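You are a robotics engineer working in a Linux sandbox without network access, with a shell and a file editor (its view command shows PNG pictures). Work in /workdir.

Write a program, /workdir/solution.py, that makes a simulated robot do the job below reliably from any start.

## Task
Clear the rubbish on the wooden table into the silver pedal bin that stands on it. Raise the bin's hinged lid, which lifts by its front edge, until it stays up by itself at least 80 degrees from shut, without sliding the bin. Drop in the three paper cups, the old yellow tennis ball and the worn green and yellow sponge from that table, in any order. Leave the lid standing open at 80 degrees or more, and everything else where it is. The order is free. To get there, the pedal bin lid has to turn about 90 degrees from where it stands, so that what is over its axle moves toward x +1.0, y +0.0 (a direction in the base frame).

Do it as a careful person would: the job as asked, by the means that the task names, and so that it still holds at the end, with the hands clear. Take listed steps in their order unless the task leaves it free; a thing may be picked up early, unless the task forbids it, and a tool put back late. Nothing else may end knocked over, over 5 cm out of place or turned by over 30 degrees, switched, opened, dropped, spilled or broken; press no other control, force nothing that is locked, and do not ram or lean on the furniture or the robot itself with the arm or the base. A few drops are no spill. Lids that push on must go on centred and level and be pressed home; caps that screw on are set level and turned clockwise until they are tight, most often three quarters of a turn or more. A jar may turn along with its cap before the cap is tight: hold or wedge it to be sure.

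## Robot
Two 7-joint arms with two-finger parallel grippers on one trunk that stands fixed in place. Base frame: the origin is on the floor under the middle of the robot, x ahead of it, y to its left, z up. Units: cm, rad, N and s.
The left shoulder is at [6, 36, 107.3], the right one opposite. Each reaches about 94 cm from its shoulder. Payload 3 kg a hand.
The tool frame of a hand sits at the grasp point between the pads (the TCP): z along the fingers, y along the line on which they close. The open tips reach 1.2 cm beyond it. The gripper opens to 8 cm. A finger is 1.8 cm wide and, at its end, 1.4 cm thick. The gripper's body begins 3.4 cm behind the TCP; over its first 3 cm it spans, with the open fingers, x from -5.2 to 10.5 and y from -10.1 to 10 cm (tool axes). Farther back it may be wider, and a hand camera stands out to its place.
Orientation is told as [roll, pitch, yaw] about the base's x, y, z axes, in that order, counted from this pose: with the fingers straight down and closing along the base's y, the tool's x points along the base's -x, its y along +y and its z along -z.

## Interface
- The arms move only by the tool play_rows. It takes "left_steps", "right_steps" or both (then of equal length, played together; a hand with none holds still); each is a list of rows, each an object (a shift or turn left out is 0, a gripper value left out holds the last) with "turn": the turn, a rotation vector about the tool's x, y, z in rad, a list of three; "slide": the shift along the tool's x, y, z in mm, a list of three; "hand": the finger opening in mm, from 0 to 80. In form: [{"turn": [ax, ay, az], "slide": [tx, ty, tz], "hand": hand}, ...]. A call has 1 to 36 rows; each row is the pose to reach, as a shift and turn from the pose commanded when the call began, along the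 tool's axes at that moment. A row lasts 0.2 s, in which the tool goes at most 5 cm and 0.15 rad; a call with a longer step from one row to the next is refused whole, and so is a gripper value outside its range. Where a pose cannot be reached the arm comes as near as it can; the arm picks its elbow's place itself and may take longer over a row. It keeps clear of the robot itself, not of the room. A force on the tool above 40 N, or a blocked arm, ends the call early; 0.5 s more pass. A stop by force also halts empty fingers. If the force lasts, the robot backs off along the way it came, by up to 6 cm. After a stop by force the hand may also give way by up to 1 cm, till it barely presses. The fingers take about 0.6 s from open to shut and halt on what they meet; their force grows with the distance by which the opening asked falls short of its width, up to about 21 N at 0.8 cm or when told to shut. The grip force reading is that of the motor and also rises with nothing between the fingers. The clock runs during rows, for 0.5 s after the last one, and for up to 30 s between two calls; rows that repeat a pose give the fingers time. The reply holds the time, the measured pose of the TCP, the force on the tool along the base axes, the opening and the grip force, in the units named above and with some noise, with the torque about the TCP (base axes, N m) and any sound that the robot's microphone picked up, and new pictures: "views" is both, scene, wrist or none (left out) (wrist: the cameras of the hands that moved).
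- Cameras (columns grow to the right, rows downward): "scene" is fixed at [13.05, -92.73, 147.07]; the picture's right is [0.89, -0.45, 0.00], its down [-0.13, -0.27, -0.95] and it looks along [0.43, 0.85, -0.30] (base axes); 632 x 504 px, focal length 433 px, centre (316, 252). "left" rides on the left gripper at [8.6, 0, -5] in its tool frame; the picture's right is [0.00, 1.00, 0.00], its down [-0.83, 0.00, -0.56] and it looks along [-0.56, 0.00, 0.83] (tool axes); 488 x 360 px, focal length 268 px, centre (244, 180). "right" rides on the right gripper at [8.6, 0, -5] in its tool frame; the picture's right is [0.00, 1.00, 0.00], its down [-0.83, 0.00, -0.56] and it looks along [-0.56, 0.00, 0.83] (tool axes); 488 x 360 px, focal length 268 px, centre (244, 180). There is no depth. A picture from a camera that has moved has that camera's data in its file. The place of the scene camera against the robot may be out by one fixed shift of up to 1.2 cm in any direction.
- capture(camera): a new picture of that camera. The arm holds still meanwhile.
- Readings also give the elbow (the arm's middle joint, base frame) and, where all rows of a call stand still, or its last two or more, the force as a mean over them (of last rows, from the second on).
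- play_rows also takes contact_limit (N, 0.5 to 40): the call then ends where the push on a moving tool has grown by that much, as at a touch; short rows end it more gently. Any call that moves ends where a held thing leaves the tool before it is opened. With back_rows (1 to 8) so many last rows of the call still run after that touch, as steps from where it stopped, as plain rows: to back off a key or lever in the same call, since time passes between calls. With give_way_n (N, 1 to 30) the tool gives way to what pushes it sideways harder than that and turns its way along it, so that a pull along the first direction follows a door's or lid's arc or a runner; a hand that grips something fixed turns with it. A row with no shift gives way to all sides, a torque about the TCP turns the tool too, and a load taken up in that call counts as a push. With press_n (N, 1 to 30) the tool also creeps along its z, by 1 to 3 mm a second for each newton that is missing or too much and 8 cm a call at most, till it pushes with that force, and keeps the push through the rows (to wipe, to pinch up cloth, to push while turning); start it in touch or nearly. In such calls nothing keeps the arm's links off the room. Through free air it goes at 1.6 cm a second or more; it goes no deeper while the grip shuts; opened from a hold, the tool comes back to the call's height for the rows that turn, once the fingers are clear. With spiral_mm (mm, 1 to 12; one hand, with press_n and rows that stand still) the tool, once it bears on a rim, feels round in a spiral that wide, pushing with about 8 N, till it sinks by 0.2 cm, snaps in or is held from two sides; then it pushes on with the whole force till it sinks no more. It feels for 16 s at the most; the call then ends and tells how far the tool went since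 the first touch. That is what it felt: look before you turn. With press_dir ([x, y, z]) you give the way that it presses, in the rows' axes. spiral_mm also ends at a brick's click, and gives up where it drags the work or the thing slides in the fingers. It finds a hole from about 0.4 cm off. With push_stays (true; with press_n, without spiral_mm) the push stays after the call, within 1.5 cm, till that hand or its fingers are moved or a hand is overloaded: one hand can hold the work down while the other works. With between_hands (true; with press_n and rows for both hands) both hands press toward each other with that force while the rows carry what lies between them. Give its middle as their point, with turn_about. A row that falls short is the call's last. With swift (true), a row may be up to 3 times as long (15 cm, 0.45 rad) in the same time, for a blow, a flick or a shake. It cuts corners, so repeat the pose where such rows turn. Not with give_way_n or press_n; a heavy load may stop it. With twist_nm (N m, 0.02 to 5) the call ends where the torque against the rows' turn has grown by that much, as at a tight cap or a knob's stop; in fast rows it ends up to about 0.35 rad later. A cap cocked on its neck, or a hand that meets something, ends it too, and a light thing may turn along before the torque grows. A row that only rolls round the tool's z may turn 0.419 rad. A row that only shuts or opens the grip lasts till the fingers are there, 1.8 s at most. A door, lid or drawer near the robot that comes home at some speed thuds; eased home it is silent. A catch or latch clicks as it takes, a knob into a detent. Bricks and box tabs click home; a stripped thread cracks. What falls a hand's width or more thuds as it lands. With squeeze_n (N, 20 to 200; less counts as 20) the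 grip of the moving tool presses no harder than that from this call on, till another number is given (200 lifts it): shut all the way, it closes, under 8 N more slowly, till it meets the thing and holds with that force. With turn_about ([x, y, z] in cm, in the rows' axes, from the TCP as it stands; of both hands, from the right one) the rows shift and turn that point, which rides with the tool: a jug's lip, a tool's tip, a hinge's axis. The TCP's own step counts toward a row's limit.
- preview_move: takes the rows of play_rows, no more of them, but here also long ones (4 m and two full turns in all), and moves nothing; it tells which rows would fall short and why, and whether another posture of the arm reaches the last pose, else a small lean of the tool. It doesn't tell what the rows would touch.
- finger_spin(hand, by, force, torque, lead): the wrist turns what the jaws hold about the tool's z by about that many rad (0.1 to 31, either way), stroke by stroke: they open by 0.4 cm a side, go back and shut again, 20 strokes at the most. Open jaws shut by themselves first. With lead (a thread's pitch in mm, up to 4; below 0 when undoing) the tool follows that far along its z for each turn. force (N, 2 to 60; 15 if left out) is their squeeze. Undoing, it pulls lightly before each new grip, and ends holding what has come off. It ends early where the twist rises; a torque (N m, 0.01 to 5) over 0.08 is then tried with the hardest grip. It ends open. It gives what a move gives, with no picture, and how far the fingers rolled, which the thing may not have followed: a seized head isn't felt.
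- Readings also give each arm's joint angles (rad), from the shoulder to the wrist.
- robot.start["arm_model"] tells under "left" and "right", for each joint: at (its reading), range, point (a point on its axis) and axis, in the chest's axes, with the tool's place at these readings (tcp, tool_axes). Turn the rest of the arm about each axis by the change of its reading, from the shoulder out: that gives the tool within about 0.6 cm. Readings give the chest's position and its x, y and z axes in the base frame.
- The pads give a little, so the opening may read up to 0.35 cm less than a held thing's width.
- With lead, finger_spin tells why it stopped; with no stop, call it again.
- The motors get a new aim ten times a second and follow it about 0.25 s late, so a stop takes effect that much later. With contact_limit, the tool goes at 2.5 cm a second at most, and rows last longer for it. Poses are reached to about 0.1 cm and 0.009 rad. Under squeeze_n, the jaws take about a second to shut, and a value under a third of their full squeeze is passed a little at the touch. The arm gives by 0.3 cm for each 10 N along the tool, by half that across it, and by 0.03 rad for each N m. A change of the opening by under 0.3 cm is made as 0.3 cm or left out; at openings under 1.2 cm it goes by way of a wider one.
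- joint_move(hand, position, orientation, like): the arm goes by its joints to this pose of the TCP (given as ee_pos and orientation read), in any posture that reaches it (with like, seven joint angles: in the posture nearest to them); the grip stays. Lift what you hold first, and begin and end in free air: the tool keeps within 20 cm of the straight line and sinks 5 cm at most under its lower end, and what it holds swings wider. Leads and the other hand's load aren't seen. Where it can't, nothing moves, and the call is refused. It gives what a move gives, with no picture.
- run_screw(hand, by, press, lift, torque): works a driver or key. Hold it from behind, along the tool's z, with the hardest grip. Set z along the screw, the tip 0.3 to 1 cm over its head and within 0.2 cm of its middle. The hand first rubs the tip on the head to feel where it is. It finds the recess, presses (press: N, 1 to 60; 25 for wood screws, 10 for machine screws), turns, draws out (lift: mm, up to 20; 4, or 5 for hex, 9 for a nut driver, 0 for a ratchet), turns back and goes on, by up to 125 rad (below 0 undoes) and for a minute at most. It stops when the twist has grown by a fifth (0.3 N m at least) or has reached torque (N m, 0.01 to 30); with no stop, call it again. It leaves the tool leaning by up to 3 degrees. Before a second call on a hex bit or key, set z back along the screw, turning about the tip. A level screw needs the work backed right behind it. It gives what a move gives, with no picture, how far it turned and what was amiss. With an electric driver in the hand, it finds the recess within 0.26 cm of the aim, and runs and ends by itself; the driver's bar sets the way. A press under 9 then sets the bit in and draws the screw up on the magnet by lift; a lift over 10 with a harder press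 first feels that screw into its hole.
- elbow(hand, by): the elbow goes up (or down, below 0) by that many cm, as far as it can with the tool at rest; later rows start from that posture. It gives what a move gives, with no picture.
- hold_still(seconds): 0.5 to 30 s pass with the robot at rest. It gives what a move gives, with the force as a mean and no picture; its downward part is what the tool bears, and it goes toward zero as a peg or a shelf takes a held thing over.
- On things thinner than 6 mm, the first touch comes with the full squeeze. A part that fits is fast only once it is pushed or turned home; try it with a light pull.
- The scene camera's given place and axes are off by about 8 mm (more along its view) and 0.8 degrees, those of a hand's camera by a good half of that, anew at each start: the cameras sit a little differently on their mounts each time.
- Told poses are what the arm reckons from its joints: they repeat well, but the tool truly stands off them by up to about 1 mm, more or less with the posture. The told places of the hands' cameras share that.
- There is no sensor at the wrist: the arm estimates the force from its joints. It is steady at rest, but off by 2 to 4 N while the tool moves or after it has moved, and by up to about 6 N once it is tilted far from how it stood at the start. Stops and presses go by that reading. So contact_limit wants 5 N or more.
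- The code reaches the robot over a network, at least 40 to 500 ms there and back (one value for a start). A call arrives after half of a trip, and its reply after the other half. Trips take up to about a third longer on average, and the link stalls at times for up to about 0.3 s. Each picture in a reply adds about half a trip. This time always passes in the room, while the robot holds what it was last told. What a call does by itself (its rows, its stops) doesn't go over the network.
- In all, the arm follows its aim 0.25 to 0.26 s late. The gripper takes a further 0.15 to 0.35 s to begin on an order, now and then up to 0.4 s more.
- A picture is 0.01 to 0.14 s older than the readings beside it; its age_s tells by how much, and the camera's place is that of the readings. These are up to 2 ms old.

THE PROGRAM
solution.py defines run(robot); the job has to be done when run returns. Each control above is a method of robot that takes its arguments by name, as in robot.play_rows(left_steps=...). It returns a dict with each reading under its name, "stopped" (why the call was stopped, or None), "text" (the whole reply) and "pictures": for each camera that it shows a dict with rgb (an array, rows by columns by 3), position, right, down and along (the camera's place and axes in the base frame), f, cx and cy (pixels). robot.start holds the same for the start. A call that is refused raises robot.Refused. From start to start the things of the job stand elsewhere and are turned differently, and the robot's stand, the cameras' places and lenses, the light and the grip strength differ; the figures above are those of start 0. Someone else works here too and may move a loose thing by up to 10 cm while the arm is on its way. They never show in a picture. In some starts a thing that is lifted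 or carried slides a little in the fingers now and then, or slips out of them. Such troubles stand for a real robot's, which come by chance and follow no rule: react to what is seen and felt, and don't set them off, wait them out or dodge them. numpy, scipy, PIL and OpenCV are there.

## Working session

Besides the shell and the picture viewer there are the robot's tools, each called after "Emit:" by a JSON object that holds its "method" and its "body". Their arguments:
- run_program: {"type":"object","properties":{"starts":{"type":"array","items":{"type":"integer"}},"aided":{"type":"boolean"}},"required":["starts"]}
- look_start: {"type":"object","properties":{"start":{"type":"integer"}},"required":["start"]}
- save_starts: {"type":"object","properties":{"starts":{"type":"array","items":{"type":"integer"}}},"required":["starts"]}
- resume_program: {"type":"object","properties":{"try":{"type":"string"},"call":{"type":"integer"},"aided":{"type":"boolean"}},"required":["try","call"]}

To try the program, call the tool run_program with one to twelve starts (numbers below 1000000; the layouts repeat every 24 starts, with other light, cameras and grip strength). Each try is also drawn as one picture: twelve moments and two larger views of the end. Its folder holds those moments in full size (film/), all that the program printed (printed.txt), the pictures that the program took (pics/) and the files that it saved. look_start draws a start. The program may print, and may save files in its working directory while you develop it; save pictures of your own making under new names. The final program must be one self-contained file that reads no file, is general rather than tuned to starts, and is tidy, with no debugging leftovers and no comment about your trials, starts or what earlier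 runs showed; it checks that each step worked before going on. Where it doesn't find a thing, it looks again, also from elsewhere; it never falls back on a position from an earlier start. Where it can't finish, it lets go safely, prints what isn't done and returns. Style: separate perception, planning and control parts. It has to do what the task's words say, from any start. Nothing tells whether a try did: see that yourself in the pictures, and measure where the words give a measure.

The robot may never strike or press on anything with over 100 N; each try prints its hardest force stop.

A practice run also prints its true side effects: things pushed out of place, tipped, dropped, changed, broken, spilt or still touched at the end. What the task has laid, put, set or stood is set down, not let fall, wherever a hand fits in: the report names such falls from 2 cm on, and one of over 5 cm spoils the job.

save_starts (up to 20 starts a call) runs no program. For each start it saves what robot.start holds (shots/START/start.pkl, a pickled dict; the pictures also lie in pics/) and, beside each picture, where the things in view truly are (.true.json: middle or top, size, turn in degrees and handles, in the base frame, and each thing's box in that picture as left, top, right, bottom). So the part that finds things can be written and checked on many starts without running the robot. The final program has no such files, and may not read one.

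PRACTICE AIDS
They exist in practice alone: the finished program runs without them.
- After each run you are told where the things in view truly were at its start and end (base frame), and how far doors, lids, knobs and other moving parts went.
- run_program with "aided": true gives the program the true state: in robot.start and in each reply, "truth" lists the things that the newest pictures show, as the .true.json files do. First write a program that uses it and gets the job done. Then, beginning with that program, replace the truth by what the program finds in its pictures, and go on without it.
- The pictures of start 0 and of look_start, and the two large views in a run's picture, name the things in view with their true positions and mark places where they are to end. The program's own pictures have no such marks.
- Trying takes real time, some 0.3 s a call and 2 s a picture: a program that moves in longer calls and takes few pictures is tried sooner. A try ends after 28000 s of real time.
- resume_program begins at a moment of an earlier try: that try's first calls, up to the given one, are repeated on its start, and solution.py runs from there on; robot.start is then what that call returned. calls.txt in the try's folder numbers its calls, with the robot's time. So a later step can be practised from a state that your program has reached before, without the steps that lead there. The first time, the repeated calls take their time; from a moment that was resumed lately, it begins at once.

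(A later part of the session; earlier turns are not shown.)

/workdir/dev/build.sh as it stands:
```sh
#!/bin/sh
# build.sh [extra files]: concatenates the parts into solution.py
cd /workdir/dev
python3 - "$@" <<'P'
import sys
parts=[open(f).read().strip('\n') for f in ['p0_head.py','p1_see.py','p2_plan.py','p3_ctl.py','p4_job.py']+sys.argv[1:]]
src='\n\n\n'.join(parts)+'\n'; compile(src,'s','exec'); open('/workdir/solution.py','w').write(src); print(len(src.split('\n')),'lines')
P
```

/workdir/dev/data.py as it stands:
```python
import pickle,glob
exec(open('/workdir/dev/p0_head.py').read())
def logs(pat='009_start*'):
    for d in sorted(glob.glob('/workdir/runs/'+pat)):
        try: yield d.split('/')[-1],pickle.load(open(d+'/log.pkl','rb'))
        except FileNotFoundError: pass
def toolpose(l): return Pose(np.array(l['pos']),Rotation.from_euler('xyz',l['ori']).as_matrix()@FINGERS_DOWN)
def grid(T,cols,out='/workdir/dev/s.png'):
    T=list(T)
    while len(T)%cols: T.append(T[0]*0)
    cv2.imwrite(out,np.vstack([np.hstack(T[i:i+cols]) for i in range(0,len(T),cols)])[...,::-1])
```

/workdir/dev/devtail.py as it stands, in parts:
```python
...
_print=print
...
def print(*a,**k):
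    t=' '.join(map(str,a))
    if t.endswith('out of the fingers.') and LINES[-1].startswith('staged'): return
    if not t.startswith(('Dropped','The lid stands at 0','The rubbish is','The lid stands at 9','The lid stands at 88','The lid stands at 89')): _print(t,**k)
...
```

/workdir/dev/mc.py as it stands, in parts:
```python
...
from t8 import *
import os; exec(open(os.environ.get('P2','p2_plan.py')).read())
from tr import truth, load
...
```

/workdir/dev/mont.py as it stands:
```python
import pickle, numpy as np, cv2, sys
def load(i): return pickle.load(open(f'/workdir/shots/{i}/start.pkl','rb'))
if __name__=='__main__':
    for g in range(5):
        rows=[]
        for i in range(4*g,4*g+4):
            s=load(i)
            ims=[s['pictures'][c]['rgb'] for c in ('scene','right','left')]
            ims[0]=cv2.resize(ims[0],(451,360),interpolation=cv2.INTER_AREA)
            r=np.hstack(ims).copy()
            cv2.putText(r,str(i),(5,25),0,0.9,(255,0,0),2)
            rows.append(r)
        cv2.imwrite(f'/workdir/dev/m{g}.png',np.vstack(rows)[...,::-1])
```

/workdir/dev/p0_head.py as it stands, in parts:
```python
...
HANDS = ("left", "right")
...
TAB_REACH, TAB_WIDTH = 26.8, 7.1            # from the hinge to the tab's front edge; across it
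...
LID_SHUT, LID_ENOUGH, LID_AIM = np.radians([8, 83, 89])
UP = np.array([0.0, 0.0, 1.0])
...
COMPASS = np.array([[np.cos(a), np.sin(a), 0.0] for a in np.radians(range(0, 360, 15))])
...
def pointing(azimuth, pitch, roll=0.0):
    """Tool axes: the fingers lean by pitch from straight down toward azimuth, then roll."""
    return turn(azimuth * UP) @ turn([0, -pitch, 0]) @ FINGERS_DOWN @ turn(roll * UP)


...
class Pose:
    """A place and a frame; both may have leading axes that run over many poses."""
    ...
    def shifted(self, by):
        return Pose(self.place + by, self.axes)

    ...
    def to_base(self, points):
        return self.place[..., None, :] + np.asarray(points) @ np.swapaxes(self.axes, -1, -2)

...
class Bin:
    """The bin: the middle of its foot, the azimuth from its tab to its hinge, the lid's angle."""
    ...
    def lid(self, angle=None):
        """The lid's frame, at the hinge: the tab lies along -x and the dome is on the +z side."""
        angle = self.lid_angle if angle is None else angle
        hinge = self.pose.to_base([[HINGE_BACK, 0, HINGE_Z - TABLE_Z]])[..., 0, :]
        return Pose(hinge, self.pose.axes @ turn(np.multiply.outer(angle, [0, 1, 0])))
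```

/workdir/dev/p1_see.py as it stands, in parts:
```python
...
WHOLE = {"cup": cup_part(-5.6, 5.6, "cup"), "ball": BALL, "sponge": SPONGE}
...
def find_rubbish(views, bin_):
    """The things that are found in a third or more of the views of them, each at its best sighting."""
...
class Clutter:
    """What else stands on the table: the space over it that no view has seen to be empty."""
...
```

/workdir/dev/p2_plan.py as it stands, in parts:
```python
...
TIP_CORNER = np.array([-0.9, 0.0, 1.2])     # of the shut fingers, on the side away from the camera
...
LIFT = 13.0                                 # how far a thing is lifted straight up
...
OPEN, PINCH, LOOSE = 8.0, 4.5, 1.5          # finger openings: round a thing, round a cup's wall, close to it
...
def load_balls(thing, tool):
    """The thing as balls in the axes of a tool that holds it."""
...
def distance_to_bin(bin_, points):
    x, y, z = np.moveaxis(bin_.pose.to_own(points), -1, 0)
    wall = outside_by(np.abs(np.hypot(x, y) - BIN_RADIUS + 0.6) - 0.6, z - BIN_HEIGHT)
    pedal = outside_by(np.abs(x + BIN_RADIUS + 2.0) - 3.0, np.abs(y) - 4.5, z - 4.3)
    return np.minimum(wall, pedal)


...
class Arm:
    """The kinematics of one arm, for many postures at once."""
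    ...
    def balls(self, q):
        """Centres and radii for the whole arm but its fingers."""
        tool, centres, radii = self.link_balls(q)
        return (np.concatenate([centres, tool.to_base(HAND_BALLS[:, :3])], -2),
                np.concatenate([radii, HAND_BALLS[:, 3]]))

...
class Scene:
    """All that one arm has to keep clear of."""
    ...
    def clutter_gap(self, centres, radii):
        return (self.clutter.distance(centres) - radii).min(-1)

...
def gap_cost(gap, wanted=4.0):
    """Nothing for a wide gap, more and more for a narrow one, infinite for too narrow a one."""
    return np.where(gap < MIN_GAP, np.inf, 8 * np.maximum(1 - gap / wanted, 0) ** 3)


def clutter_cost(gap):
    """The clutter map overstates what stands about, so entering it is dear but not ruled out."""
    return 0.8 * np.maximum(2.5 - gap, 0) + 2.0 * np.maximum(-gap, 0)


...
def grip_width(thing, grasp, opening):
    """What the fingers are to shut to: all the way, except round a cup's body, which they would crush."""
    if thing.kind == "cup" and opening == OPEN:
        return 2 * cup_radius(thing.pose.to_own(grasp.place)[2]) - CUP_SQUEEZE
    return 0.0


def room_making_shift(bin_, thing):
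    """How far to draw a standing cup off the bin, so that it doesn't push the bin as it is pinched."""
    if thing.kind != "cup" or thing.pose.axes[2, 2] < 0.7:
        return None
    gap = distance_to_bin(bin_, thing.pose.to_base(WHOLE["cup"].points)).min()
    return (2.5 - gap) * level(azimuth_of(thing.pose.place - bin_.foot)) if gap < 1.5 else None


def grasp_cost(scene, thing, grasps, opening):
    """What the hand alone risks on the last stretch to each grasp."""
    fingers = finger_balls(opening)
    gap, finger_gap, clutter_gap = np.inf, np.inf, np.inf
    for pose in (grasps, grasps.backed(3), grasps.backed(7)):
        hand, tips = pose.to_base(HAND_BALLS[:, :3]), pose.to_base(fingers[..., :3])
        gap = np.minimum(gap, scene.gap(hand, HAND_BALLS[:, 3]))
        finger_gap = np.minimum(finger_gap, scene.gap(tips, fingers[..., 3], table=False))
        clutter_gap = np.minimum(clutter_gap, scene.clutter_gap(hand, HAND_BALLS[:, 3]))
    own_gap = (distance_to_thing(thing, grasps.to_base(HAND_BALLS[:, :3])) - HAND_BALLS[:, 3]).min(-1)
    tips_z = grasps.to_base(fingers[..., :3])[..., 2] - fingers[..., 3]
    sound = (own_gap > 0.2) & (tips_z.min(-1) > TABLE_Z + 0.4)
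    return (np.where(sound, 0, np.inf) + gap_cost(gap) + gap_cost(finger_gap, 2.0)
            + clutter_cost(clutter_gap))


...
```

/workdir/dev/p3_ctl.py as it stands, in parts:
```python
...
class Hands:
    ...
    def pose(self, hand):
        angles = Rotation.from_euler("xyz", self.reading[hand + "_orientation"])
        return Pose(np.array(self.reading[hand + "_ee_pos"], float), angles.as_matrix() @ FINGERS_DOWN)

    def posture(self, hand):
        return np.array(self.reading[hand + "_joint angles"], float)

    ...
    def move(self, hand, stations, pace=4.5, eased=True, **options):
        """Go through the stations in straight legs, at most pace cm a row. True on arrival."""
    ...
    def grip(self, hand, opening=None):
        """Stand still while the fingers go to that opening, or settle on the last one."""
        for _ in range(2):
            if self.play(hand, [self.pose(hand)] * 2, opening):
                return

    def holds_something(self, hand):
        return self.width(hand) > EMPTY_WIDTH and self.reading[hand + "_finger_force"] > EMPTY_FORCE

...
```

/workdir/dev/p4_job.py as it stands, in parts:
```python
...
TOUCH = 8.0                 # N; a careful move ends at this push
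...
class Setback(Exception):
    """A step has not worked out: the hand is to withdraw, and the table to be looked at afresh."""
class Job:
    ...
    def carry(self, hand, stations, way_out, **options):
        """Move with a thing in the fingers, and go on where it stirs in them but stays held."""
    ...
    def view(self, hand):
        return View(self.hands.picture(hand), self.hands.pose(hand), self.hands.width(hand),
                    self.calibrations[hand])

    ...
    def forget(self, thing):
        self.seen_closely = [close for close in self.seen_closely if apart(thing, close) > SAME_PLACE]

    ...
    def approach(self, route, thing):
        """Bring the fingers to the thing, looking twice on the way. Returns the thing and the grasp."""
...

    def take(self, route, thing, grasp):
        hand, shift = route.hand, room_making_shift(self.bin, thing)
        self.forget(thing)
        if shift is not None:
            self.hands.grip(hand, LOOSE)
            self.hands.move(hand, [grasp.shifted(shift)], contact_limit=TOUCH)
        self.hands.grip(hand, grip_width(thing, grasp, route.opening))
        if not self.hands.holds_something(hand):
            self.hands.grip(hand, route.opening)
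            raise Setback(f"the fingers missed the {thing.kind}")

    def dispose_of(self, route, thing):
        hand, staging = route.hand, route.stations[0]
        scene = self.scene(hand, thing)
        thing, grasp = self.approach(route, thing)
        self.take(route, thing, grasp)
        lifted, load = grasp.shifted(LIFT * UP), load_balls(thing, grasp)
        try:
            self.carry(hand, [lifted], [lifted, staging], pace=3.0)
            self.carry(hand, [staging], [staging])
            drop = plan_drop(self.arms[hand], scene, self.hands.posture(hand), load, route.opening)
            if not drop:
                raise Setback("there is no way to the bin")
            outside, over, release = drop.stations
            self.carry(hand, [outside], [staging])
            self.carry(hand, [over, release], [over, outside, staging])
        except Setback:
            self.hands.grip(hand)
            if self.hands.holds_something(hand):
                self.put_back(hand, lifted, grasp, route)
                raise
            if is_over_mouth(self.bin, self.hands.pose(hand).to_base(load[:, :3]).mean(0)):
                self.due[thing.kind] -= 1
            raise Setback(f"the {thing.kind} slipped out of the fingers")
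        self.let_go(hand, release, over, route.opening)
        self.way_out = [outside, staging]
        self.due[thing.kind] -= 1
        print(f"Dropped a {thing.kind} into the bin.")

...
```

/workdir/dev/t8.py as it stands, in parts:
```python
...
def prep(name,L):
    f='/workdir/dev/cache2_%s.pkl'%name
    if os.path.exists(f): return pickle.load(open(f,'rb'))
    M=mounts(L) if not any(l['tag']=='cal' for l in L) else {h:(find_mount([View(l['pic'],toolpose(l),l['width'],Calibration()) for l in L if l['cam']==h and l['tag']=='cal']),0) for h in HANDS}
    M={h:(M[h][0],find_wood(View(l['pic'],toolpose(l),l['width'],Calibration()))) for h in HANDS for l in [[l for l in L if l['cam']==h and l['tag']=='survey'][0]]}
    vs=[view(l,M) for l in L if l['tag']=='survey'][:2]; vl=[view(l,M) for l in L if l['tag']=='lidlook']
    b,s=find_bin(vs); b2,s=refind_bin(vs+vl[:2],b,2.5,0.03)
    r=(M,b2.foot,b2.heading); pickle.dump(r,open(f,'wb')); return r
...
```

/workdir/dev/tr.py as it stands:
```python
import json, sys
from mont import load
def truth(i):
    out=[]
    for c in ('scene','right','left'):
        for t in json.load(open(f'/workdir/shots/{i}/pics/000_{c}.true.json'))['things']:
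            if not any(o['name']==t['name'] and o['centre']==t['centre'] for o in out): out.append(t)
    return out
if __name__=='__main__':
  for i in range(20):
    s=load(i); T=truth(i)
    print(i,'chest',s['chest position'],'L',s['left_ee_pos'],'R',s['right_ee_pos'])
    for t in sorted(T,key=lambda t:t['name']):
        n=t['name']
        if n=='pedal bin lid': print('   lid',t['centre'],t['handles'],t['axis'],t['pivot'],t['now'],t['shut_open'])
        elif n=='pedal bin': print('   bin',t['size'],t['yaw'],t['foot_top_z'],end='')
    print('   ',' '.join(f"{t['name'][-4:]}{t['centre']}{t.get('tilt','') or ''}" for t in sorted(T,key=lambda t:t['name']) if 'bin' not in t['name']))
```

```bash
cd /workdir; ls runs | tail -8; ls 045_start22 045_start22/* | head -40; cat see.py 2>/dev/null; cat dev/see.py; cat 045_start22/printed.txt; cat 047_start22/printed.txt | cut -c1-400
```

```text
043_start740
043_start741
043_start742
043_start743
045_start20
045_start22
046_start22
047_start22
from data import *
from mont import load
import time,sys
exec(open('/workdir/dev/p1_see.py').read())
np.set_printoptions(precision=2,suppress=True,linewidth=170)
def mounts(L):
    return {h:(find_mount([View(l['pic'],toolpose(l),l['width'],Calibration())]),0) for h in HANDS for l in [[l for l in L if l['cam']==h and l['tag']=='survey'][0]]}
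def view(l,M): return View(l['pic'],toolpose(l),l['width'],Calibration(*M[l['cam']])).without_fingers()
def truebin(L): return np.array([x for x in L[0]['truth']+L[1]['truth'] if x['name']=='pedal bin'][0]['centre'])*[1,1,0]+76*UP
PATTERNS=BANDSls: cannot access '045_start22': No such file or directory
ls: cannot access '045_start22/*': No such file or directory
cat: 045_start22/printed.txt: No such file or directory
cat: 047_start22/printed.txt: No such file or directory
```

```bash
cd /workdir/runs; ls 045_start22 ; cat 045_start22/printed.txt; cat 047_start22/printed.txt | cut -c1-420; cat ../dev/data.py; grep -n "def grid" -A8 ../dev/*.py | head -30; cat 045_start22/lines.txt
```

```text
calls.txt
film
film.png
lines.txt
log.pkl
pics
printed.txt
q.pkl
rd.txt
solution.py
back3.0 [ 66.8 -34.   87.9] [-0.7, 0.2, 4.7] [0.21, 0.05, 0.15] [('paper cup', [63.5, -36.7, 81.6], None, 0), ('left latch', [68.7, -42.7, 87.9], 148.0, None)]
back2.0 [ 66.9 -34.3  87.1] [-0.9, 0.1, 1.5] [0.1, -0.06, 0.17] [('paper cup', [63.5, -36.7, 81.6], None, 0), ('left latch', [68.7, -42.7, 87.9], 148.0, None)]
back1.2 [ 67.  -34.6  86.2] [-1.6, -0.1, 1.9] [0.05, -0.1, 0.26] [('paper cup', [63.5, -36.7, 81.6], None, 0), ('left latch', [68.7, -42.7, 87.9], 148.0, None)]
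back0.8 [ 67.  -34.7  85.9] [1.0, -1.1, 3.4] [0.26, 0.13, 0.07] [('paper cup', [63.5, -36.7, 81.6], None, 0), ('left latch', [68.7, -42.7, 87.9], 148.0, None)]
back0.4 [ 67.  -34.8  85.5] [0.0, 0.0, 1.8] [0.18, 0.12, 0.07] [('paper cup', [63.5, -36.7, 81.6], None, 0), ('left latch', [68.7, -42.7, 87.9], 148.0, None)]
back0.0 [ 67.1 -35.   85.2] [-0.1, -0.6, -0.4] [0.09, 0.1, 0.12] [('paper cup', [63.5, -36.7, 81.6], None, 0), ('left latch', [68.7, -42.7, 87.9], 148.0, None)]
gripped [ 67.1 -35.   85.3] [-0.8, -1.9, 2.4] [-0.05, 0.15, 0.16] [('paper cup', [63.8, -37.0, 81.7], None, 1), ('left latch', [68.7, -42.7, 87.9], 148.0, None)]
up2 [ 67.1 -35.   87. ] [-0.7, -0.4, -1.9] [0.11, -0.08, 0.14] [('paper cup', [63.9, -36.8, 83.3], None, 4), ('left latch', [68.8, -42.7, 88.3], 125.5, None)]
up4 [ 67.1 -34.9  89.1] [-0.2, 0.4, -0.6] [0.01, -0.03, 0.08] [('paper cup', [63.9, -36.9, 85.4], None, 3), ('left latch', [68.8, -42.7, 88.3], 125.5, None)]
up6 [ 67.  -35.   91.2] [0.6, -0.8, 1.4] [0.21, 0.13, 0.04] [('paper cup', [63.8, -36.9, 87.4], None, 4), ('left latch', [68.8, -42.7, 88.3], 125.5, None)]
up8 [ 67.  -35.   93.2] [0.4, 0.1, -1.1] [0.0, 0.1, 0.04] [('paper cup', [63.8, -36.9, 89.4], None, 4), ('left latch', [68.8, -42.7, 88.3], 125.5, None)]
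up10 [ 67.1 -35.   95.1] [1.2, -1.4, 1.1] [0.18, 0.16, 0.06] [('paper cup', [63.9, -36.9, 91.4], None, 3), ('left latch', [68.8, -42.7, 88.3], 125.5, None)]
up13 [ 67.1 -34.9  98.2] [0.2, -0.3, -1.0] [0.02, 0.05, -0.02] [('paper cup', [63.9, -36.8, 94.4], None, 4), ('left latch', [68.8, -42.7, 88.3], 125.5, None)]
import pickle,glob
exec(open('/workdir/dev/p0_head.py').read())
def logs(pat='009_start*'):
    for d in sorted(glob.glob('/workdir/runs/'+pat)):
        try: yield d.split('/')[-1],pickle.load(open(d+'/log.pkl','rb'))
        except FileNotFoundError: pass
def toolpose(l): return Pose(np.array(l['pos']),Rotation.from_euler('xyz',l['ori']).as_matrix()@FINGERS_DOWN)
def grid(T,cols,out='/workdir/dev/s.png'):
    T=list(T)
    while len(T)%cols: T.append(T[0]*0)
    cv2.imwrite(out,np.vstack([np.hstack(T[i:i+cols]) for i in range(0,len(T),cols)])[...,::-1])
../dev/data.py:8:def grid(T,cols,out='/workdir/dev/s.png'):
../dev/data.py-9-    T=list(T)
../dev/data.py-10-    while len(T)%cols: T.append(T[0]*0)
../dev/data.py-11-    cv2.imwrite(out,np.vstack([np.hstack(T[i:i+cols]) for i in range(0,len(T),cols)])[...,::-1])
bin [69.8 -5.2] [70.  -4.9] 0.3 right
POST dq0.07 gap15.8/15.1 sh1.00 sw0.5
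sponge [41.2 31.4] up1.0 s0.92/0.96 d0.5 right c0.9 n43 tilt10 o8.0
POST dq0.09 gap7.7/8.0 sh0.78 sw0.5
cup [ 57.6 -25.2] up1.0 s0.50/0.78 d0.1 right c0.5 n65 tilt5 o4.5
POST dq0.02 gap8.2/8.2 sh0.99 sw0.7
cup [59.3 20.7] up1.0 s0.86/0.93 d0.1 right c0.6 n87 tilt11 o4.5
POST dq0.03 gap11.5/11.7 sh0.99 sw0.5
cup [ 63.4 -36.8] up1.0 s0.60/0.76 d0.3 right c1.8 n109 tilt21 o4.5
POST dq0.13 gap2.5/1.6 sh0.71 sw-0.5
ball [86.2 15.9] up1.0 s0.63/0.84 d0.2 left c3.2 n131 tilt22 o8.0
```

```bash
cd /workdir/dev; python3 - <<'E'
s=open('p2_plan.py').read()
a=s.index('def room_making_shift('); b=s.index('def grasp_cost(')
s=s[:a]+'''def stands_against(bin_, thing):
    """Whether the thing is a cup that stands so near the bin as to push it when it is pinched."""
    gap = distance_to_bin(bin_, thing.pose.to_base(WHOLE[thing.kind].points)).min()
    return thing.kind == "cup" and thing.pose.axes[2, 2] > 0.7 and gap < 1.5


def room_making_shift(arm, scene, posture, thing):
    """The small level shift, if any, that takes a gripped thing off its neighbours or from under a ledge."""
    shifts = np.vstack([np.zeros(3), 2.0 * COMPASS])
    surface = thing.pose.to_base(WHOLE[thing.kind].points)
    rising = np.vstack([surface + rise * UP for rise in (0, 3, 6)])
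    cost = 0.2 * np.linalg.norm(shifts, axis=-1)
    for centres, radii in ((rising, 0.0), arm.balls(posture)):
        cost += gap_cost(scene.gap(centres + shifts[:, None], radii, table=False), 2.5)
        cost += clutter_cost(scene.clutter_gap(centres + shifts[:, None], radii))
    return shifts[np.argmin(cost)]


'''+s[b:]
open('p2_plan.py','w').write(s)

s=open('p4_job.py').read()
a=s.index('    def take(self'); b=s.index('            self.carry(hand, [staging], [staging])')
s=s[:a]+'''    def take(self, route, thing, grasp):
        """Grip the thing. Returns the pose, the grasp or one beside it, from which it is free to rise."""
        hand, scene = route.hand, self.scene(route.hand, thing)
        free = grasp.shifted(room_making_shift(self.arms[hand], scene, self.hands.posture(hand), thing))
        self.forget(thing)
        if stands_against(self.bin, thing):
            self.hands.grip(hand, LOOSE)
            self.hands.move(hand, [free], contact_limit=TOUCH)
        self.hands.grip(hand, grip_width(thing, grasp, route.opening))
        if not self.hands.holds_something(hand):
            self.hands.grip(hand, route.opening)
            raise Setback(f"the fingers missed the {thing.kind}")
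        return free

    def dispose_of(self, route, thing):
        hand, staging = route.hand, route.stations[0]
        scene = self.scene(hand, thing)
        thing, grasp = self.approach(route, thing)
        load = load_balls(thing, grasp)
        grasp = self.take(route, scene, thing, grasp)
        lifted = grasp.shifted(LIFT * UP)
        try:
            self.carry(hand, [grasp.shifted(0.3 * UP), lifted], [lifted, staging], pace=3.0)
'''+s[b:]
s=s.replace("def take(self, route, thing, grasp):","def take(self, route, scene, thing, grasp):").replace("        hand, scene = route.hand, self.scene(route.hand, thing)\n        free","        hand = route.hand\n        free")
open('p4_job.py','w').write(s)
E
cat > l4.py <<'E'
from t8 import *
exec(open('p2_plan.py').read())
from tr import load as ld
for name,L in logs(sys.argv[1]):
    M,foot,hd=prep(name,L); b=Bin(foot,hd,LID_AIM); s=ld(int(name.split('start')[1])%24); arms={h:Arm(h,s) for h in HANDS}
    Q=pickle.load(open('/workdir/runs/%s/q.pkl'%name,'rb'))
    for ln in open('/workdir/runs/%s/lines.txt'%name):
        m=re.match(r'(\w+) \[\s*(\S+)\s+(\S+)\s*\] .* (left|right) c\S+ n(\d+)',ln)
        if not m: continue
        n=int(m[5]); h=m[4]; vs=[view(l,M) for l in L if l['tag']=='survey' and l['n']<n][-2:]
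        things=find_rubbish(vs,b)
        if not things: continue
        t=min(things,key=lambda t:np.linalg.norm(t.pose.place[:2]-[float(m[2]),float(m[3])]))
        cl=Clutter(vs,b,things); t.pose.place[:2]=[float(m[2]),float(m[3])]
        q=np.array([x for x in Q if x[0]<=n][-1][2+HANDS.index(h)])
        sc=Scene(b,[x for x in things if x is not t],cl,None)
        sh=room_making_shift(arms[h],sc,q,t); P=t.pose.to_base(WHOLE[t.kind].points); P=np.vstack([P+r*UP for r in (0,3,6)])
        print(name,m[1],m[2],m[3],'clutter gap %.1f -> %.1f'%(sc.clutter_gap(P,0),sc.clutter_gap(P+sh,0)),'real %.1f -> %.1f'%(sc.gap(P,0,table=False),sc.gap(P+sh,0,table=False)),sh[:2] if sh.any() else '')
E
time python3 l4.py '045_start22'
```

```text
045_start22 sponge 41.2 31.4 clutter gap 15.9 -> 15.9 real 11.6 -> 11.6 
045_start22 cup 57.6 -25.2 clutter gap 12.6 -> 12.6 real 4.3 -> 4.3 
045_start22 cup 59.3 20.7 clutter gap 9.5 -> 9.5 real 11.0 -> 11.0 
045_start22 cup 63.4 -36.8 clutter gap 0.2 -> 1.8 real 15.4 -> 13.4 [0. 2.]
045_start22 ball 86.2 15.9 clutter gap 0.4 -> 2.1 real 10.9 -> 9.7 [-2.  0.]
real	0m24.659s
user	0m24.373s
sys	0m0.376s
```

```bash
cd /workdir/dev; cp p2_plan.py p2_v7.py; cp p4_job.py p4_v7.py; ./build.sh devtail.py
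```

```text
1466 lines
```

Emit:
{"method": "run_program", "body": {"starts": [20,22,740,742,44,46,68,92], "aided": true}}

```text
start 20: the program ran to its end; ended at 382 s after 148 calls; force stops 0; side effects: none; picture: runs/048_start20/film.png
truly, at the start (base frame, cm): pedal bin lid middle [59.9, -25.0, 112.3], turned to -0.0 degrees (shut 0.0, open 94.0); paper cup middle [45.3, -44.9, 81.6], turned 72.0 degrees; pedal bin middle [60.0, -25.0, 93.2], turned -90.0 degrees; paper cup middle [69.4, 3.6, 81.6], turned -13.0 degrees; paper cup middle [64.5, -53.5, 81.6], turned 92.0 degrees; tennis ball middle [85.8, -3.3, 79.3], turned -149.0 degrees; sponge middle [36.1, 9.4, 77.6]
truly, at the end (base frame, cm): pedal bin lid middle [73.5, -25.0, 123.5], turned to 88.0 degrees (shut 0.0, open 94.0); paper cup middle [61.1, -18.8, 87.0], turned -137.0 degrees; pedal bin middle [60.0, -25.0, 93.2], turned -90.0 degrees; tennis ball middle [67.4, -21.4, 81.7], turned 124.0 degrees
truly, parts that move: pedal bin lid turns from 0 (shut) to 94 (open) degrees: -0 at the start, -0 to 88 on the way, 88 at the end; pedal turns from 0 (shut) to 6 (open) degrees: -0 at the start, -0 to -0 on the way, -0 at the end; table box left latch turns from 0 (shut) to 150 (open) degrees: 148 at the start, 148 to 148 on the way, 148 at the end; table box carry handle turns from 0 (shut) to 92 (open) degrees: -0 at the start, -0 to -0 on the way, -0 at the end
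The lid stands at 86 degrees.
   cup [ 64.5 -53.1] up1.0 s0.78/0.54 d0.8 right c6.6 n87 tilt5 o4.5
   ball [86.1 -3.2] up1.0 s0.64/0.91 d0.7 left c6.8 n129 tilt51 o8.0
The lid stands at 86 degrees.

start 22: the program ran to its end; ended at 445 s after 181 calls; force stops 0; side effects: none; picture: runs/048_start22/film.png
truly, at the start (base frame, cm): pedal bin lid middle [69.9, -5.0, 112.3], turned to -0.0 degrees (shut 0.0, open 94.0); paper cup middle [57.5, -25.0, 81.6], turned 180.0 degrees; pedal bin middle [70.0, -5.0, 93.2], turned -90.0 degrees; paper cup middle [59.5, 20.7, 81.6], turned -16.0 degrees; paper cup middle [63.5, -36.7, 81.6], turned -4.0 degrees; tennis ball middle [86.4, 15.9, 79.3], turned 91.0 degrees; sponge middle [41.0, 31.6, 77.6]
truly, at the end (base frame, cm): pedal bin lid middle [83.6, -5.0, 123.5], turned to 88.7 degrees (shut 0.0, open 94.0); pedal bin middle [70.0, -5.0, 93.2], turned -90.0 degrees
truly, parts that move: pedal bin lid turns from 0 (shut) to 94 (open) degrees: -0 at the start, -0 to 88.7 on the way, 88.7 at the end; pedal turns from 0 (shut) to 6 (open) degrees: -0 at the start, -0 to -0 on the way, -0 at the end; table box left latch turns from 0 (shut) to 150 (open) degrees: 148 at the start, 148 to 148 on the way, 148 at the end; table box carry handle turns from 0 (shut) to 92 (open) degrees: -0 at the start, -0 to -0 on the way, -0 at the end; table box right latch turns from 0 (shut) to 150 (open) degrees: 148 at the start, 148 to 148 on the way, 148 at the end
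   [111 play_rows] stopped in row 4 (right hand): the held thing left the tool; the commanded pose is now the  ['cup [ 63.4 -36.8] up1.0 s0.60/0.73 d0.2 right c1.3 n107 tilt21 o4.5']
Setback: the cup slipped out of the fingers.
   cup [ 70.  -33.5] up0.1 s0.90/0.82 d0.5 right c14.7 n139 tilt28 o8.0

start 740: the program ran to its end; ended at 467 s after 179 calls; force stops 0; side effects: none; picture: runs/048_start740/film.png
truly, at the start (base frame, cm): pedal bin lid middle [59.9, -25.0, 112.3], turned to -0.0 degrees (shut 0.0, open 94.0); paper cup middle [45.3, -44.9, 81.6], turned 72.0 degrees; pedal bin middle [60.0, -25.0, 93.2], turned -90.0 degrees; paper cup middle [69.4, 3.6, 81.6], turned -13.0 degrees; paper cup middle [64.5, -53.5, 81.6], turned 92.0 degrees; tennis ball middle [85.8, -3.3, 79.3], turned -149.0 degrees; sponge middle [36.1, 9.4, 77.6]
truly, at the end (base frame, cm): pedal bin lid middle [73.8, -25.0, 123.5], turned to 89.2 degrees (shut 0.0, open 94.0); paper cup middle [61.3, -20.1, 86.7], turned 92.0 degrees; pedal bin middle [60.0, -25.0, 93.2], turned -90.0 degrees; paper cup middle [63.2, -28.3, 85.1], turned -93.0 degrees; tennis ball middle [63.0, -25.7, 91.6], turned -102.0 degrees
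truly, parts that move: pedal bin lid turns from 0 (shut) to 94 (open) degrees: -0 at the start, -0 to 89.2 on the way, 89.2 at the end; pedal turns from 0 (shut) to 6 (open) degrees: -0 at the start, -0 to -0 on the way, -0 at the end; table box left latch turns from 0 (shut) to 150 (open) degrees: 148 at the start, 148 to 148 on the way, 148 at the end; table box carry handle turns from 0 (shut) to 92 (open) degrees: -0 at the start, -0 to -0 on the way, -0 at the end; table box right latch turns from 0 (shut) to 150 (open) degrees: 148 at the start, 148 to 148 on the way, 148 at the end
   [22 play_rows] stopped in row 2 (right hand): the force on the tool changed by as much as was asked; the   []
Setback: the right hand did not get where it was sent.
   [38 play_rows] stopped in row 2 (right hand): the force on the tool changed by as much as was asked; the   []
Setback: the right hand did not get where it was sent.
   ball [86.  -3.4] up1.0 s0.67/0.91 d0.8 left c6.7 n160 tilt51 o8.0

start 742: the program ran to its end; ended at 372 s after 149 calls; force stops 0; side effects: none; picture: runs/048_start742/film.png
truly, at the start (base frame, cm): pedal bin lid middle [69.9, -5.0, 112.3], turned to -0.0 degrees (shut 0.0, open 94.0); paper cup middle [57.5, -25.0, 81.6], turned 180.0 degrees; pedal bin middle [70.0, -5.0, 93.2], turned -90.0 degrees; paper cup middle [59.5, 20.7, 81.6], turned -16.0 degrees; paper cup middle [63.5, -36.7, 81.6], turned -4.0 degrees; tennis ball middle [86.4, 15.9, 79.3], turned 91.0 degrees; sponge middle [41.0, 31.6, 77.6]
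truly, at the end (base frame, cm): pedal bin lid middle [83.9, -5.0, 123.5], turned to 89.8 degrees (shut 0.0, open 94.0); pedal bin middle [70.0, -5.0, 93.2], turned -90.0 degrees
truly, parts that move: pedal bin lid turns from 0 (shut) to 94 (open) degrees: -0 at the start, -0 to 89.8 on the way, 89.8 at the end; pedal turns from 0 (shut) to 6 (open) degrees: -0 at the start, -0 to -0 on the way, -0 at the end; table box left latch turns from 0 (shut) to 150 (open) degrees: 148 at the start, 148 to 148 on the way, 148 at the end; table box carry handle turns from 0 (shut) to 92 (open) degrees: -0 at the start, -0 to -0 on the way, -0 at the end; table box right latch turns from 0 (shut) to 150 (open) degrees: 148 at the start, 148 to 148 on the way, 148 at the end

start 44: the program ran to its end; ended at 205 s after 80 calls; force stops 0; side effects: none; picture: runs/048_start44/film.png
truly, at the start (base frame, cm): pedal bin lid middle [59.9, -25.0, 112.3], turned to -0.0 degrees (shut 0.0, open 94.0); paper cup middle [45.3, -44.9, 81.6], turned 72.0 degrees; pedal bin middle [60.0, -25.0, 93.2], turned -90.0 degrees; paper cup middle [69.4, 3.6, 81.6], turned -13.0 degrees; paper cup middle [64.5, -53.5, 81.6], turned 92.0 degrees; tennis ball middle [85.8, -3.3, 79.3], turned -149.0 degrees; sponge middle [36.1, 9.4, 77.6]
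truly, at the end (base frame, cm): pedal bin lid middle [60.1, -25.0, 112.3], turned to -0.0 degrees (shut 0.0, open 94.0); paper cup middle [45.3, -44.9, 81.6], turned 72.0 degrees; pedal bin middle [60.2, -25.0, 93.2], turned -91.0 degrees; paper cup middle [69.4, 3.6, 81.6], turned -13.0 degrees; paper cup middle [64.5, -53.5, 81.6], turned 92.0 degrees; tennis ball middle [85.8, -3.3, 79.3], turned -149.0 degrees; sponge middle [36.1, 9.4, 77.6]
truly, parts that move: pedal bin lid turns from 0 (shut) to 94 (open) degrees: -0 at the start, -0 to -0 on the way, -0 at the end; pedal turns from 0 (shut) to 6 (open) degrees: -0 at the start, -0 to -0 on the way, -0 at the end
   [23 play_rows] stopped in row 2 (right hand): the force on the tool changed by as much as was asked; the   []
Setback: the right hand did not get where it was sent.
   [39 play_rows] stopped in row 2 (right hand): the force on the tool changed by as much as was asked; the   []
Setback: the right hand did not get where it was sent.
   [55 play_rows] stopped in row 2 (right hand): the force on the tool changed by as much as was asked; the   []
Setback: the right hand did not get where it was sent.
   [71 play_rows] stopped in row 2 (right hand): the force on the tool changed by as much as was asked; the   []
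Setback: the right hand did not get where it was sent.
Not done: the lid could not be raised, so the rubbish is still on the table.

start 46: the program ran to its end; ended at 525 s after 201 calls; force stops 0; side effects: none; picture: runs/048_start46/film.png
truly, at the start (base frame, cm): pedal bin lid middle [69.9, -5.0, 112.3], turned to -0.0 degrees (shut 0.0, open 94.0); paper cup middle [57.5, -25.0, 81.6], turned -180.0 degrees; pedal bin middle [70.0, -5.0, 93.2], turned -90.0 degrees; paper cup middle [59.5, 20.7, 81.6], turned -16.0 degrees; paper cup middle [63.5, -36.7, 81.6], turned -4.0 degrees; tennis ball middle [86.4, 15.9, 79.3], turned 91.0 degrees; sponge middle [41.0, 31.6, 77.6]
truly, at the end (base frame, cm): pedal bin lid middle [83.8, -5.0, 123.5], turned to 89.6 degrees (shut 0.0, open 94.0); pedal bin middle [70.0, -5.0, 93.2], turned -90.0 degrees; paper cup middle [76.2, -1.3, 89.9], turned -113.0 degrees
truly, parts that move: pedal bin lid turns from 0 (shut) to 94 (open) degrees: -0 at the start, -0 to 89.6 on the way, 89.6 at the end; pedal turns from 0 (shut) to 6 (open) degrees: -0 at the start, -0 to -0 on the way, -0 at the end; table box left latch turns from 0 (shut) to 150 (open) degrees: 148 at the start, 148 to 148 on the way, 148 at the end; table box right latch turns from 0 (shut) to 150 (open) degrees: 148 at the start, 148 to 148 on the way, 148 at the end; table box carry handle turns from 0 (shut) to 92 (open) degrees: -0 at the start, -0 to -0 on the way, -0 at the end
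Setback: the cup is not where it was seen before.
   [153 play_rows]  ['left hand out of reach, approached as far as the arm can: row 3 (row 3: the arm is stretched; short by 2.1 cm and 0.0 rad)'] 
Setback: the left hand did not get where it was sent.

start 68: the program ran to its end; ended at 491 s after 174 calls; force stops 0; side effects: none; picture: runs/048_start68/film.png
truly, at the start (base frame, cm): pedal bin lid middle [59.9, -25.0, 112.3], turned to -0.0 degrees (shut 0.0, open 94.0); paper cup middle [45.3, -44.9, 81.6], turned 72.0 degrees; pedal bin middle [60.0, -25.0, 93.2], turned -90.0 degrees; paper cup middle [69.4, 3.6, 81.6], turned -13.0 degrees; paper cup middle [64.5, -53.5, 81.6], turned 92.0 degrees; tennis ball middle [85.8, -3.3, 79.3], turned -149.0 degrees; sponge middle [36.1, 9.4, 77.6]
truly, at the end (base frame, cm): pedal bin lid middle [73.7, -25.0, 123.5], turned to 88.9 degrees (shut 0.0, open 94.0); pedal bin middle [60.0, -25.0, 93.2], turned -90.0 degrees; paper cup middle [59.6, -29.3, 89.1], turned -35.0 degrees; paper cup middle [56.5, -18.0, 89.2], turned 30.0 degrees
truly, parts that move: pedal bin lid turns from 0 (shut) to 94 (open) degrees: -0 at the start, -0 to 88.9 on the way, 88.9 at the end; pedal turns from 0 (shut) to 6 (open) degrees: -0 at the start, -0 to -0 on the way, -0 at the end; table box left latch turns from 0 (shut) to 150 (open) degrees: 148 at the start, 148 to 148 on the way, 148 at the end; table box carry handle turns from 0 (shut) to 92 (open) degrees: -0 at the start, -0 to -0 on the way, -0 at the end; table box right latch turns from 0 (shut) to 150 (open) degrees: 148 at the start, 148 to 148 on the way, 148 at the end
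The lid stands at 87 degrees.
   cup [ 64.6 -53.5] up1.0 s0.81/0.57 d0.9 right c9.0 n87 tilt21 o4.5
Setback: the cup is not where it was seen before.
   ball [86.  -3.3] up1.0 s0.72/0.90 d0.5 left c6.9 n155 tilt51 o8.0
The lid stands at 86 degrees.

start 92: the program ran to its end; ended at 487 s after 186 calls; force stops 0; side effects: none; picture: runs/048_start92/film.png
truly, at the start (base frame, cm): pedal bin lid middle [59.9, -25.0, 112.3], turned to -0.0 degrees (shut 0.0, open 94.0); paper cup middle [45.3, -44.9, 81.6], turned 72.0 degrees; pedal bin middle [60.0, -25.0, 93.2], turned -90.0 degrees; paper cup middle [69.4, 3.6, 81.6], turned -13.0 degrees; paper cup middle [64.5, -53.5, 81.6], turned 92.0 degrees; tennis ball middle [85.8, -3.3, 79.3], turned -149.0 degrees; sponge middle [36.1, 9.4, 77.6]
truly, at the end (base frame, cm): pedal bin lid middle [73.6, -25.0, 123.5], turned to 88.3 degrees (shut 0.0, open 94.0); paper cup middle [59.5, -19.3, 86.5], turned 175.0 degrees; pedal bin middle [60.0, -25.0, 93.2], turned -90.0 degrees; paper cup middle [63.3, -27.9, 85.2], turned 44.0 degrees
truly, parts that move: pedal bin lid turns from 0 (shut) to 94 (open) degrees: -0 at the start, -0 to 88.3 on the way, 88.3 at the end; pedal turns from 0 (shut) to 6 (open) degrees: -0 at the start, -0 to -0 on the way, -0 at the end; table box left latch turns from 0 (shut) to 150 (open) degrees: 148 at the start, 148 to 148 on the way, 148 at the end; table box carry handle turns from 0 (shut) to 92 (open) degrees: -0 at the start, -0 to -0 on the way, -0 at the end; table box right latch turns from 0 (shut) to 150 (open) degrees: 148 at the start, 148 to 148 on the way, 148 at the end
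   [22 play_rows] stopped in row 2 (right hand): the force on the tool changed by as much as was asked; the   []
Setback: the right hand did not get where it was sent.
Setback: there is too little room at the ball.
   ball [85.4 -3.3] up1.0 s0.87/0.89 d0.4 right c7.5 n166 tilt31 o8.0
```

```bash
cd /workdir/runs; for s in 44 740 92 20 68; do echo == $s; sed -n 17,26p 048_start$s/rd.txt | cut -c1-200; grep ^bin 048_start$s/lines.txt; done; sed -n 19,25p 048_start44/calls.txt | cut -c1-300; sed -n 1,12p 048_start22/lines.txt; sed -n 105,114p 048_start22/rd.txt
```

```text
== 44
17 capture t26.1  L [ 31.   36.  142.3] w7.99 f0.1 R [ 30.9 -35.9 142.3] w7.99 f0.1 
18 capture t26.1  L [ 31.   36.  142.3] w7.99 f0.1 R [ 30.9 -35.9 142.3] w7.99 f0.1 
19 joint_move t44.0  L [ 31.   36.  142.3] w7.99 f0.1 R [ 31.  -36.  142.3] w7.99 f0.0 
20 play_rows t46.3 0.0 L [ 31.   36.  142.3] w7.99 f0.0 R [ 39.8 -24.6 123.8] w0.00 f17.7 
21 capture t46.3  L [ 31.   36.  142.3] w7.99 f0.0 R [ 39.8 -24.6 123.8] w0.00 f17.7 
22 play_rows t48.7  L [ 31.   36.  142.3] w7.99 f0.1 R [ 40.1 -24.6 108.9] w0.00 f17.7 
23 play_rows t51.8  L [ 31.   36.  142.3] w7.99 f0.0 R [ 45.  -24.6 108.9] w0.00 f17.9 
24 play_rows t54.2  L [ 31.   36.  142.3] w7.99 f0.1 R [ 39.8 -24.5 123.9] w0.00 f17.8 
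25 play_rows t56.6 80.0 L [ 31.   36.  142.3] w7.99 f0.0 R [ 31.2 -36.  142.3] w7.99 f0.1 
26 joint_move t58.3  L [ 31.   36.  142.3] w7.99 f0.0 R [ 31.  -36.  142.3] w7.99 f0.1 
== 740
17 capture t21.4  L [ 31.   36.  142.3] w7.99 f0.0 R [ 31.  -36.  142.3] w7.99 f0.1 
18 joint_move t37.3  L [ 31.   36.  142.3] w7.99 f0.2 R [ 31.  -36.  142.3] w7.99 f0.1 
19 play_rows t39.5 0.0 L [ 30.9  36.  142.3] w7.99 f0.0 R [ 40.  -24.4 124. ] w0.00 f18.4 
20 capture t39.5  L [ 30.9  36.  142.3] w7.99 f0.0 R [ 40.  -24.4 124. ] w0.00 f18.4 
21 play_rows t41.6  L [ 31.   36.  142.3] w7.99 f0.1 R [ 39.9 -24.3 108.8] w0.00 f18.6 
22 play_rows t44.7  L [ 31.   36.  142.3] w7.99 f0.0 R [ 45.  -24.3 109. ] w0.00 f18.9 
23 play_rows t46.9  L [ 31.   36.  142.3] w7.99 f0.1 R [ 39.9 -24.4 123.9] w0.00 f18.5 
24 play_rows t49.1 80.0 L [ 31.   36.  142.3] w7.99 f0.0 R [ 31.  -36.1 142.2] w7.99 f0.1 
25 joint_move t51.0  L [ 31.   36.  142.3] w7.99 f0.1 R [ 31.  -36.  142.3] w7.99 f0.0 
26 play_rows t54.2  L [ 31.   36.  142.3] w7.99 f0.0 R [ 31.  -36.  142.3] w7.99 f0.1 
bin [ 60.  -24.7] [ 60.  -24.7] 0.4 right
== 92
17 capture t20.9  L [ 31.   35.9 142.3] w8.00 f0.0 R [ 30.9 -36.  142.3] w8.00 f0.0 
18 joint_move t37.1  L [ 31.   35.9 142.3] w8.00 f0.0 R [ 31.  -36.  142.3] w8.00 f0.0 
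19 play_rows t39.3 0.0 L [ 31.   35.9 142.3] w8.00 f0.2 R [ 39.6 -24.6 123.8] w0.00 f33.4 
20 capture t39.3  L [ 31.   35.9 142.3] w8.00 f0.2 R [ 39.6 -24.6 123.8] w0.00 f33.4 
21 play_rows t41.3  L [ 30.9  35.9 142.3] w8.00 f0.1 R [ 40.  -24.4 109.2] w0.00 f33.4 
22 play_rows t44.3  L [ 31.   35.9 142.3] w8.00 f0.0 R [ 44.9 -24.4 109.2] w0.00 f33.2 
23 play_rows t46.4  L [ 31.   35.9 142.3] w8.00 f0.0 R [ 39.7 -24.5 123.9] w0.00 f33.4 
24 play_rows t48.6 80.0 L [ 30.9  35.9 142.3] w8.00 f0.1 R [ 30.8 -36.  142.3] w7.97 f0.1 
25 joint_move t50.2  L [ 31.   35.9 142.3] w8.00 f0.1 R [ 31.  -36.  142.3] w7.97 f0.1 
26 play_rows t53.4  L [ 31.   36.  142.3] w8.00 f0.1 R [ 31.  -36.  142.3] w7.97 f0.0 
bin [ 59.7 -25.1] [ 59.9 -24.9] -0.1 right
== 20
17 capture t21.0  L [ 31.   35.9 142.3] w7.99 f0.0 R [ 30.9 -35.9 142.3] w7.99 f0.1 
18 capture t21.0  L [ 31.   35.9 142.3] w7.99 f0.0 R [ 30.9 -35.9 142.3] w7.99 f0.1 
19 joint_move t37.0  L [ 31.   36.  142.3] w7.99 f0.0 R [ 31.  -36.  142.3] w7.99 f0.0 
20 play_rows t39.2 0.0 L [ 31.   35.9 142.3] w7.99 f0.1 R [ 39.5 -24.6 123.9] w0.00 f32.8 
21 capture t39.2  L [ 31.   35.9 142.3] w7.99 f0.1 R [ 39.5 -24.6 123.9] w0.00 f32.8 
22 play_rows t41.0  L [ 31.   36.  142.3] w7.99 f0.1 R [ 39.7 -24.2 108.9] w0.00 f32.9 
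23 play_rows t43.6  L [ 31.   35.9 142.3] w7.99 f0.1 R [ 44.9 -24.3 108.9] w0.00 f32.5 
24 play_rows t50.6  L [ 31.   35.9 142.3] w7.99 f0.0 R [ 70.2 -24.8 136.3] w0.00 f32.6 
25 play_rows t53.8  L [ 31.   36.  142.3] w7.99 f0.1 R [ 39.8 -24.3 130.8] w0.00 f32.4 
26 play_rows t56.0 80.0 L [ 31.1  36.  142.3] w7.99 f0.1 R [ 31.  -36.  142.4] w7.99 f0.1 
bin [ 59.5 -25. ] [ 59.8 -24.8] -0.0 right
== 68
17 capture t24.7  L [ 31.   35.9 142.3] w8.01 f0.0 R [ 31.  -36.  142.4] w8.01 f0.0 
18 capture t24.7  L [ 31.   35.9 142.3] w8.01 f0.0 R [ 31.  -36.  142.4] w8.01 f0.0 
19 joint_move t42.1  L [ 31.   35.9 142.3] w8.01 f0.1 R [ 31.  -36.  142.3] w8.01 f0.0 
20 play_rows t44.5 0.0 L [ 31.   36.  142.3] w8.01 f0.1 R [ 39.3 -24.  123.8] w0.00 f15.7 
21 capture t44.5  L [ 31.   36.  142.3] w8.01 f0.1 R [ 39.3 -24.  123.8] w0.00 f15.7 
22 play_rows t46.8  L [ 31.   35.9 142.3] w8.01 f0.0 R [ 40.  -24.  108.9] w0.00 f16.0 
23 play_rows t49.6  L [ 31.   35.9 142.3] w8.01 f0.0 R [ 45.  -24.  108.8] w0.00 f16.2 
24 play_rows t56.8  L [ 31.   35.9 142.3] w8.01 f0.2 R [ 70.5 -24.8 135.9] w0.00 f16.6 
25 play_rows t60.8  L [ 31.   35.9 142.3] w8.01 f0.1 R [ 40.  -24.2 130.9] w0.00 f16.0 
26 play_rows t63.2 80.0 L [ 31.   35.9 142.3] w8.01 f0.0 R [ 30.8 -36.  142.3] w7.94 f0.2 
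bin [ 59.5 -24.9] [ 59.9 -24.8] -1.0 right
19 44.0 s joint_move
20 46.3 s play_rows
21 46.7 s capture
22 48.7 s play_rows
23 51.8 s play_rows
24 54.2 s play_rows
25 56.6 s play_rows
bin [69.8 -5.2] [70.  -4.9] 0.1 right
POST dq0.01 gap14.3/14.0 sh0.89 sw0.0
sponge [41.1 31.5] up1.0 s0.91/0.96 d0.4 right c1.0 n42 tilt10 o8.0
POST dq0.09 gap7.8/7.8 sh0.78 sw0.5
cup [ 57.6 -25.2] up1.0 s0.51/0.79 d0.2 right c0.5 n63 tilt5 o4.5
POST dq0.05 gap8.2/8.1 sh0.99 sw0.7
cup [59.4 20.7] up1.0 s0.86/0.94 d0.2 right c0.6 n85 tilt11 o4.5
POST dq0.02 gap8.1/8.2 sh0.99 sw0.5
cup [ 63.4 -36.8] up1.0 s0.60/0.73 d0.2 right c1.3 n107 tilt21 o4.5
POST dq0.04 gap14.4/14.6 sh0.98 sw0.0
cup [ 70.  -33.5] up0.1 s0.90/0.82 d0.5 right c14.7 n139 tilt28 o8.0
POST dq0.08 gap2.5/2.2 sh0.87 sw-0.5
105 play_rows t260.8  L [ 31.1  36.  142.3] w8.00 f0.0 R [ 66.4 -32.8  91.3] w4.45 f0.1 
106 capture t260.8  L [ 31.1  36.  142.3] w8.00 f0.0 R [ 66.4 -32.8  91.3] w4.45 f0.1 
107 play_rows t265.2  L [ 31.1  36.  142.3] w8.00 f0.0 R [ 67.  -35.2  85.2] w4.45 f0.1 
108 play_rows t266.8 0.0 L [ 31.1  36.  142.3] w8.00 f0.1 R [ 67.  -35.1  85.3] w0.49 f23.7 
109 play_rows t269.2  L [ 31.1  36.  142.3] w8.00 f0.0 R [ 67.  -33.1  98. ] w0.47 f22.8 
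110 play_rows t271.7  L [ 31.1  36.  142.3] w8.00 f0.0 R [ 64.  -35.3 124.5] w0.47 f23.3 
111 play_rows t273.2  L [ 31.1  36.  142.3] w8.00 f0.1 R [ 63.6 -27.1 125. ] w0.00 f18.3 thud
112 play_rows t274.2  L [ 31.1  36.  142.3] w8.00 f0.1 R [ 63.6 -27.1 125. ] w0.00 f18.1 
113 play_rows t275.2  L [ 31.1  36.  142.3] w8.00 f0.0 R [ 63.6 -27.1 125. ] w0.00 f18.2 
114 play_rows t276.5  L [ 31.1  36.  142.3] w8.00 f0.0 R [ 64.  -35.3 124.5] w0.00 f17.4 
```

```bash
cd /workdir/dev; cat > hookprobe.py <<'E'

def _lid(self,hand):
    r=self.hands.robot.capture(camera=hand)
    T={x['name']:x for x in r['truth']}
    return T.get('pedal bin lid',{}).get('now'),T.get('pedal bin',{}).get('centre')
def raise_lid(self,route):
    hand=route.hand; b=Bin(np.array([60.,-25.,76.]),0.0); H=self.hands
    H.move(hand,[route.stations[0]],opening=0.0)
    for az,p in ((0,34),(-20,34),(-20,42),(0,42)):
        axes=pointing(np.radians(az),np.radians(p))
        P=lambda under,below:Pose(b.lid(0.).to_base([[under-TAB_REACH,0,-below]])[0]-axes@TIP_CORNER,axes)
        u=1.1-abs(np.sin(np.radians(az)))
        ok=H.move(hand,[P(-4,3.8)]); ok2=H.move(hand,[P(u,3.8)],contact_limit=TOUCH)
        out=[]
        for below in (3.8,3.2,2.6,2.0,1.4,0.8,0.2):
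            H.move(hand,[P(u,below)]); a,c=_lid(self,hand); out.append('%.1f:%s F%s'%(below,a,np.round(H.reading[hand+'_contact_force'],0)[[0,2]]))
        _print(az,p,ok,ok2,H.pose(hand).place.round(2),c,*out)
        H.move(hand,[P(u,3.8),P(-4,3.8)],pace=1.0); _print('   after',_lid(self,hand))
    raise SystemExit
Job.raise_lid=raise_lid
_r2=run
def run(robot):
    try: _r2(robot)
    except SystemExit: pass
E
./build.sh devtail.py hookprobe.py
```

```text
1491 lines
```

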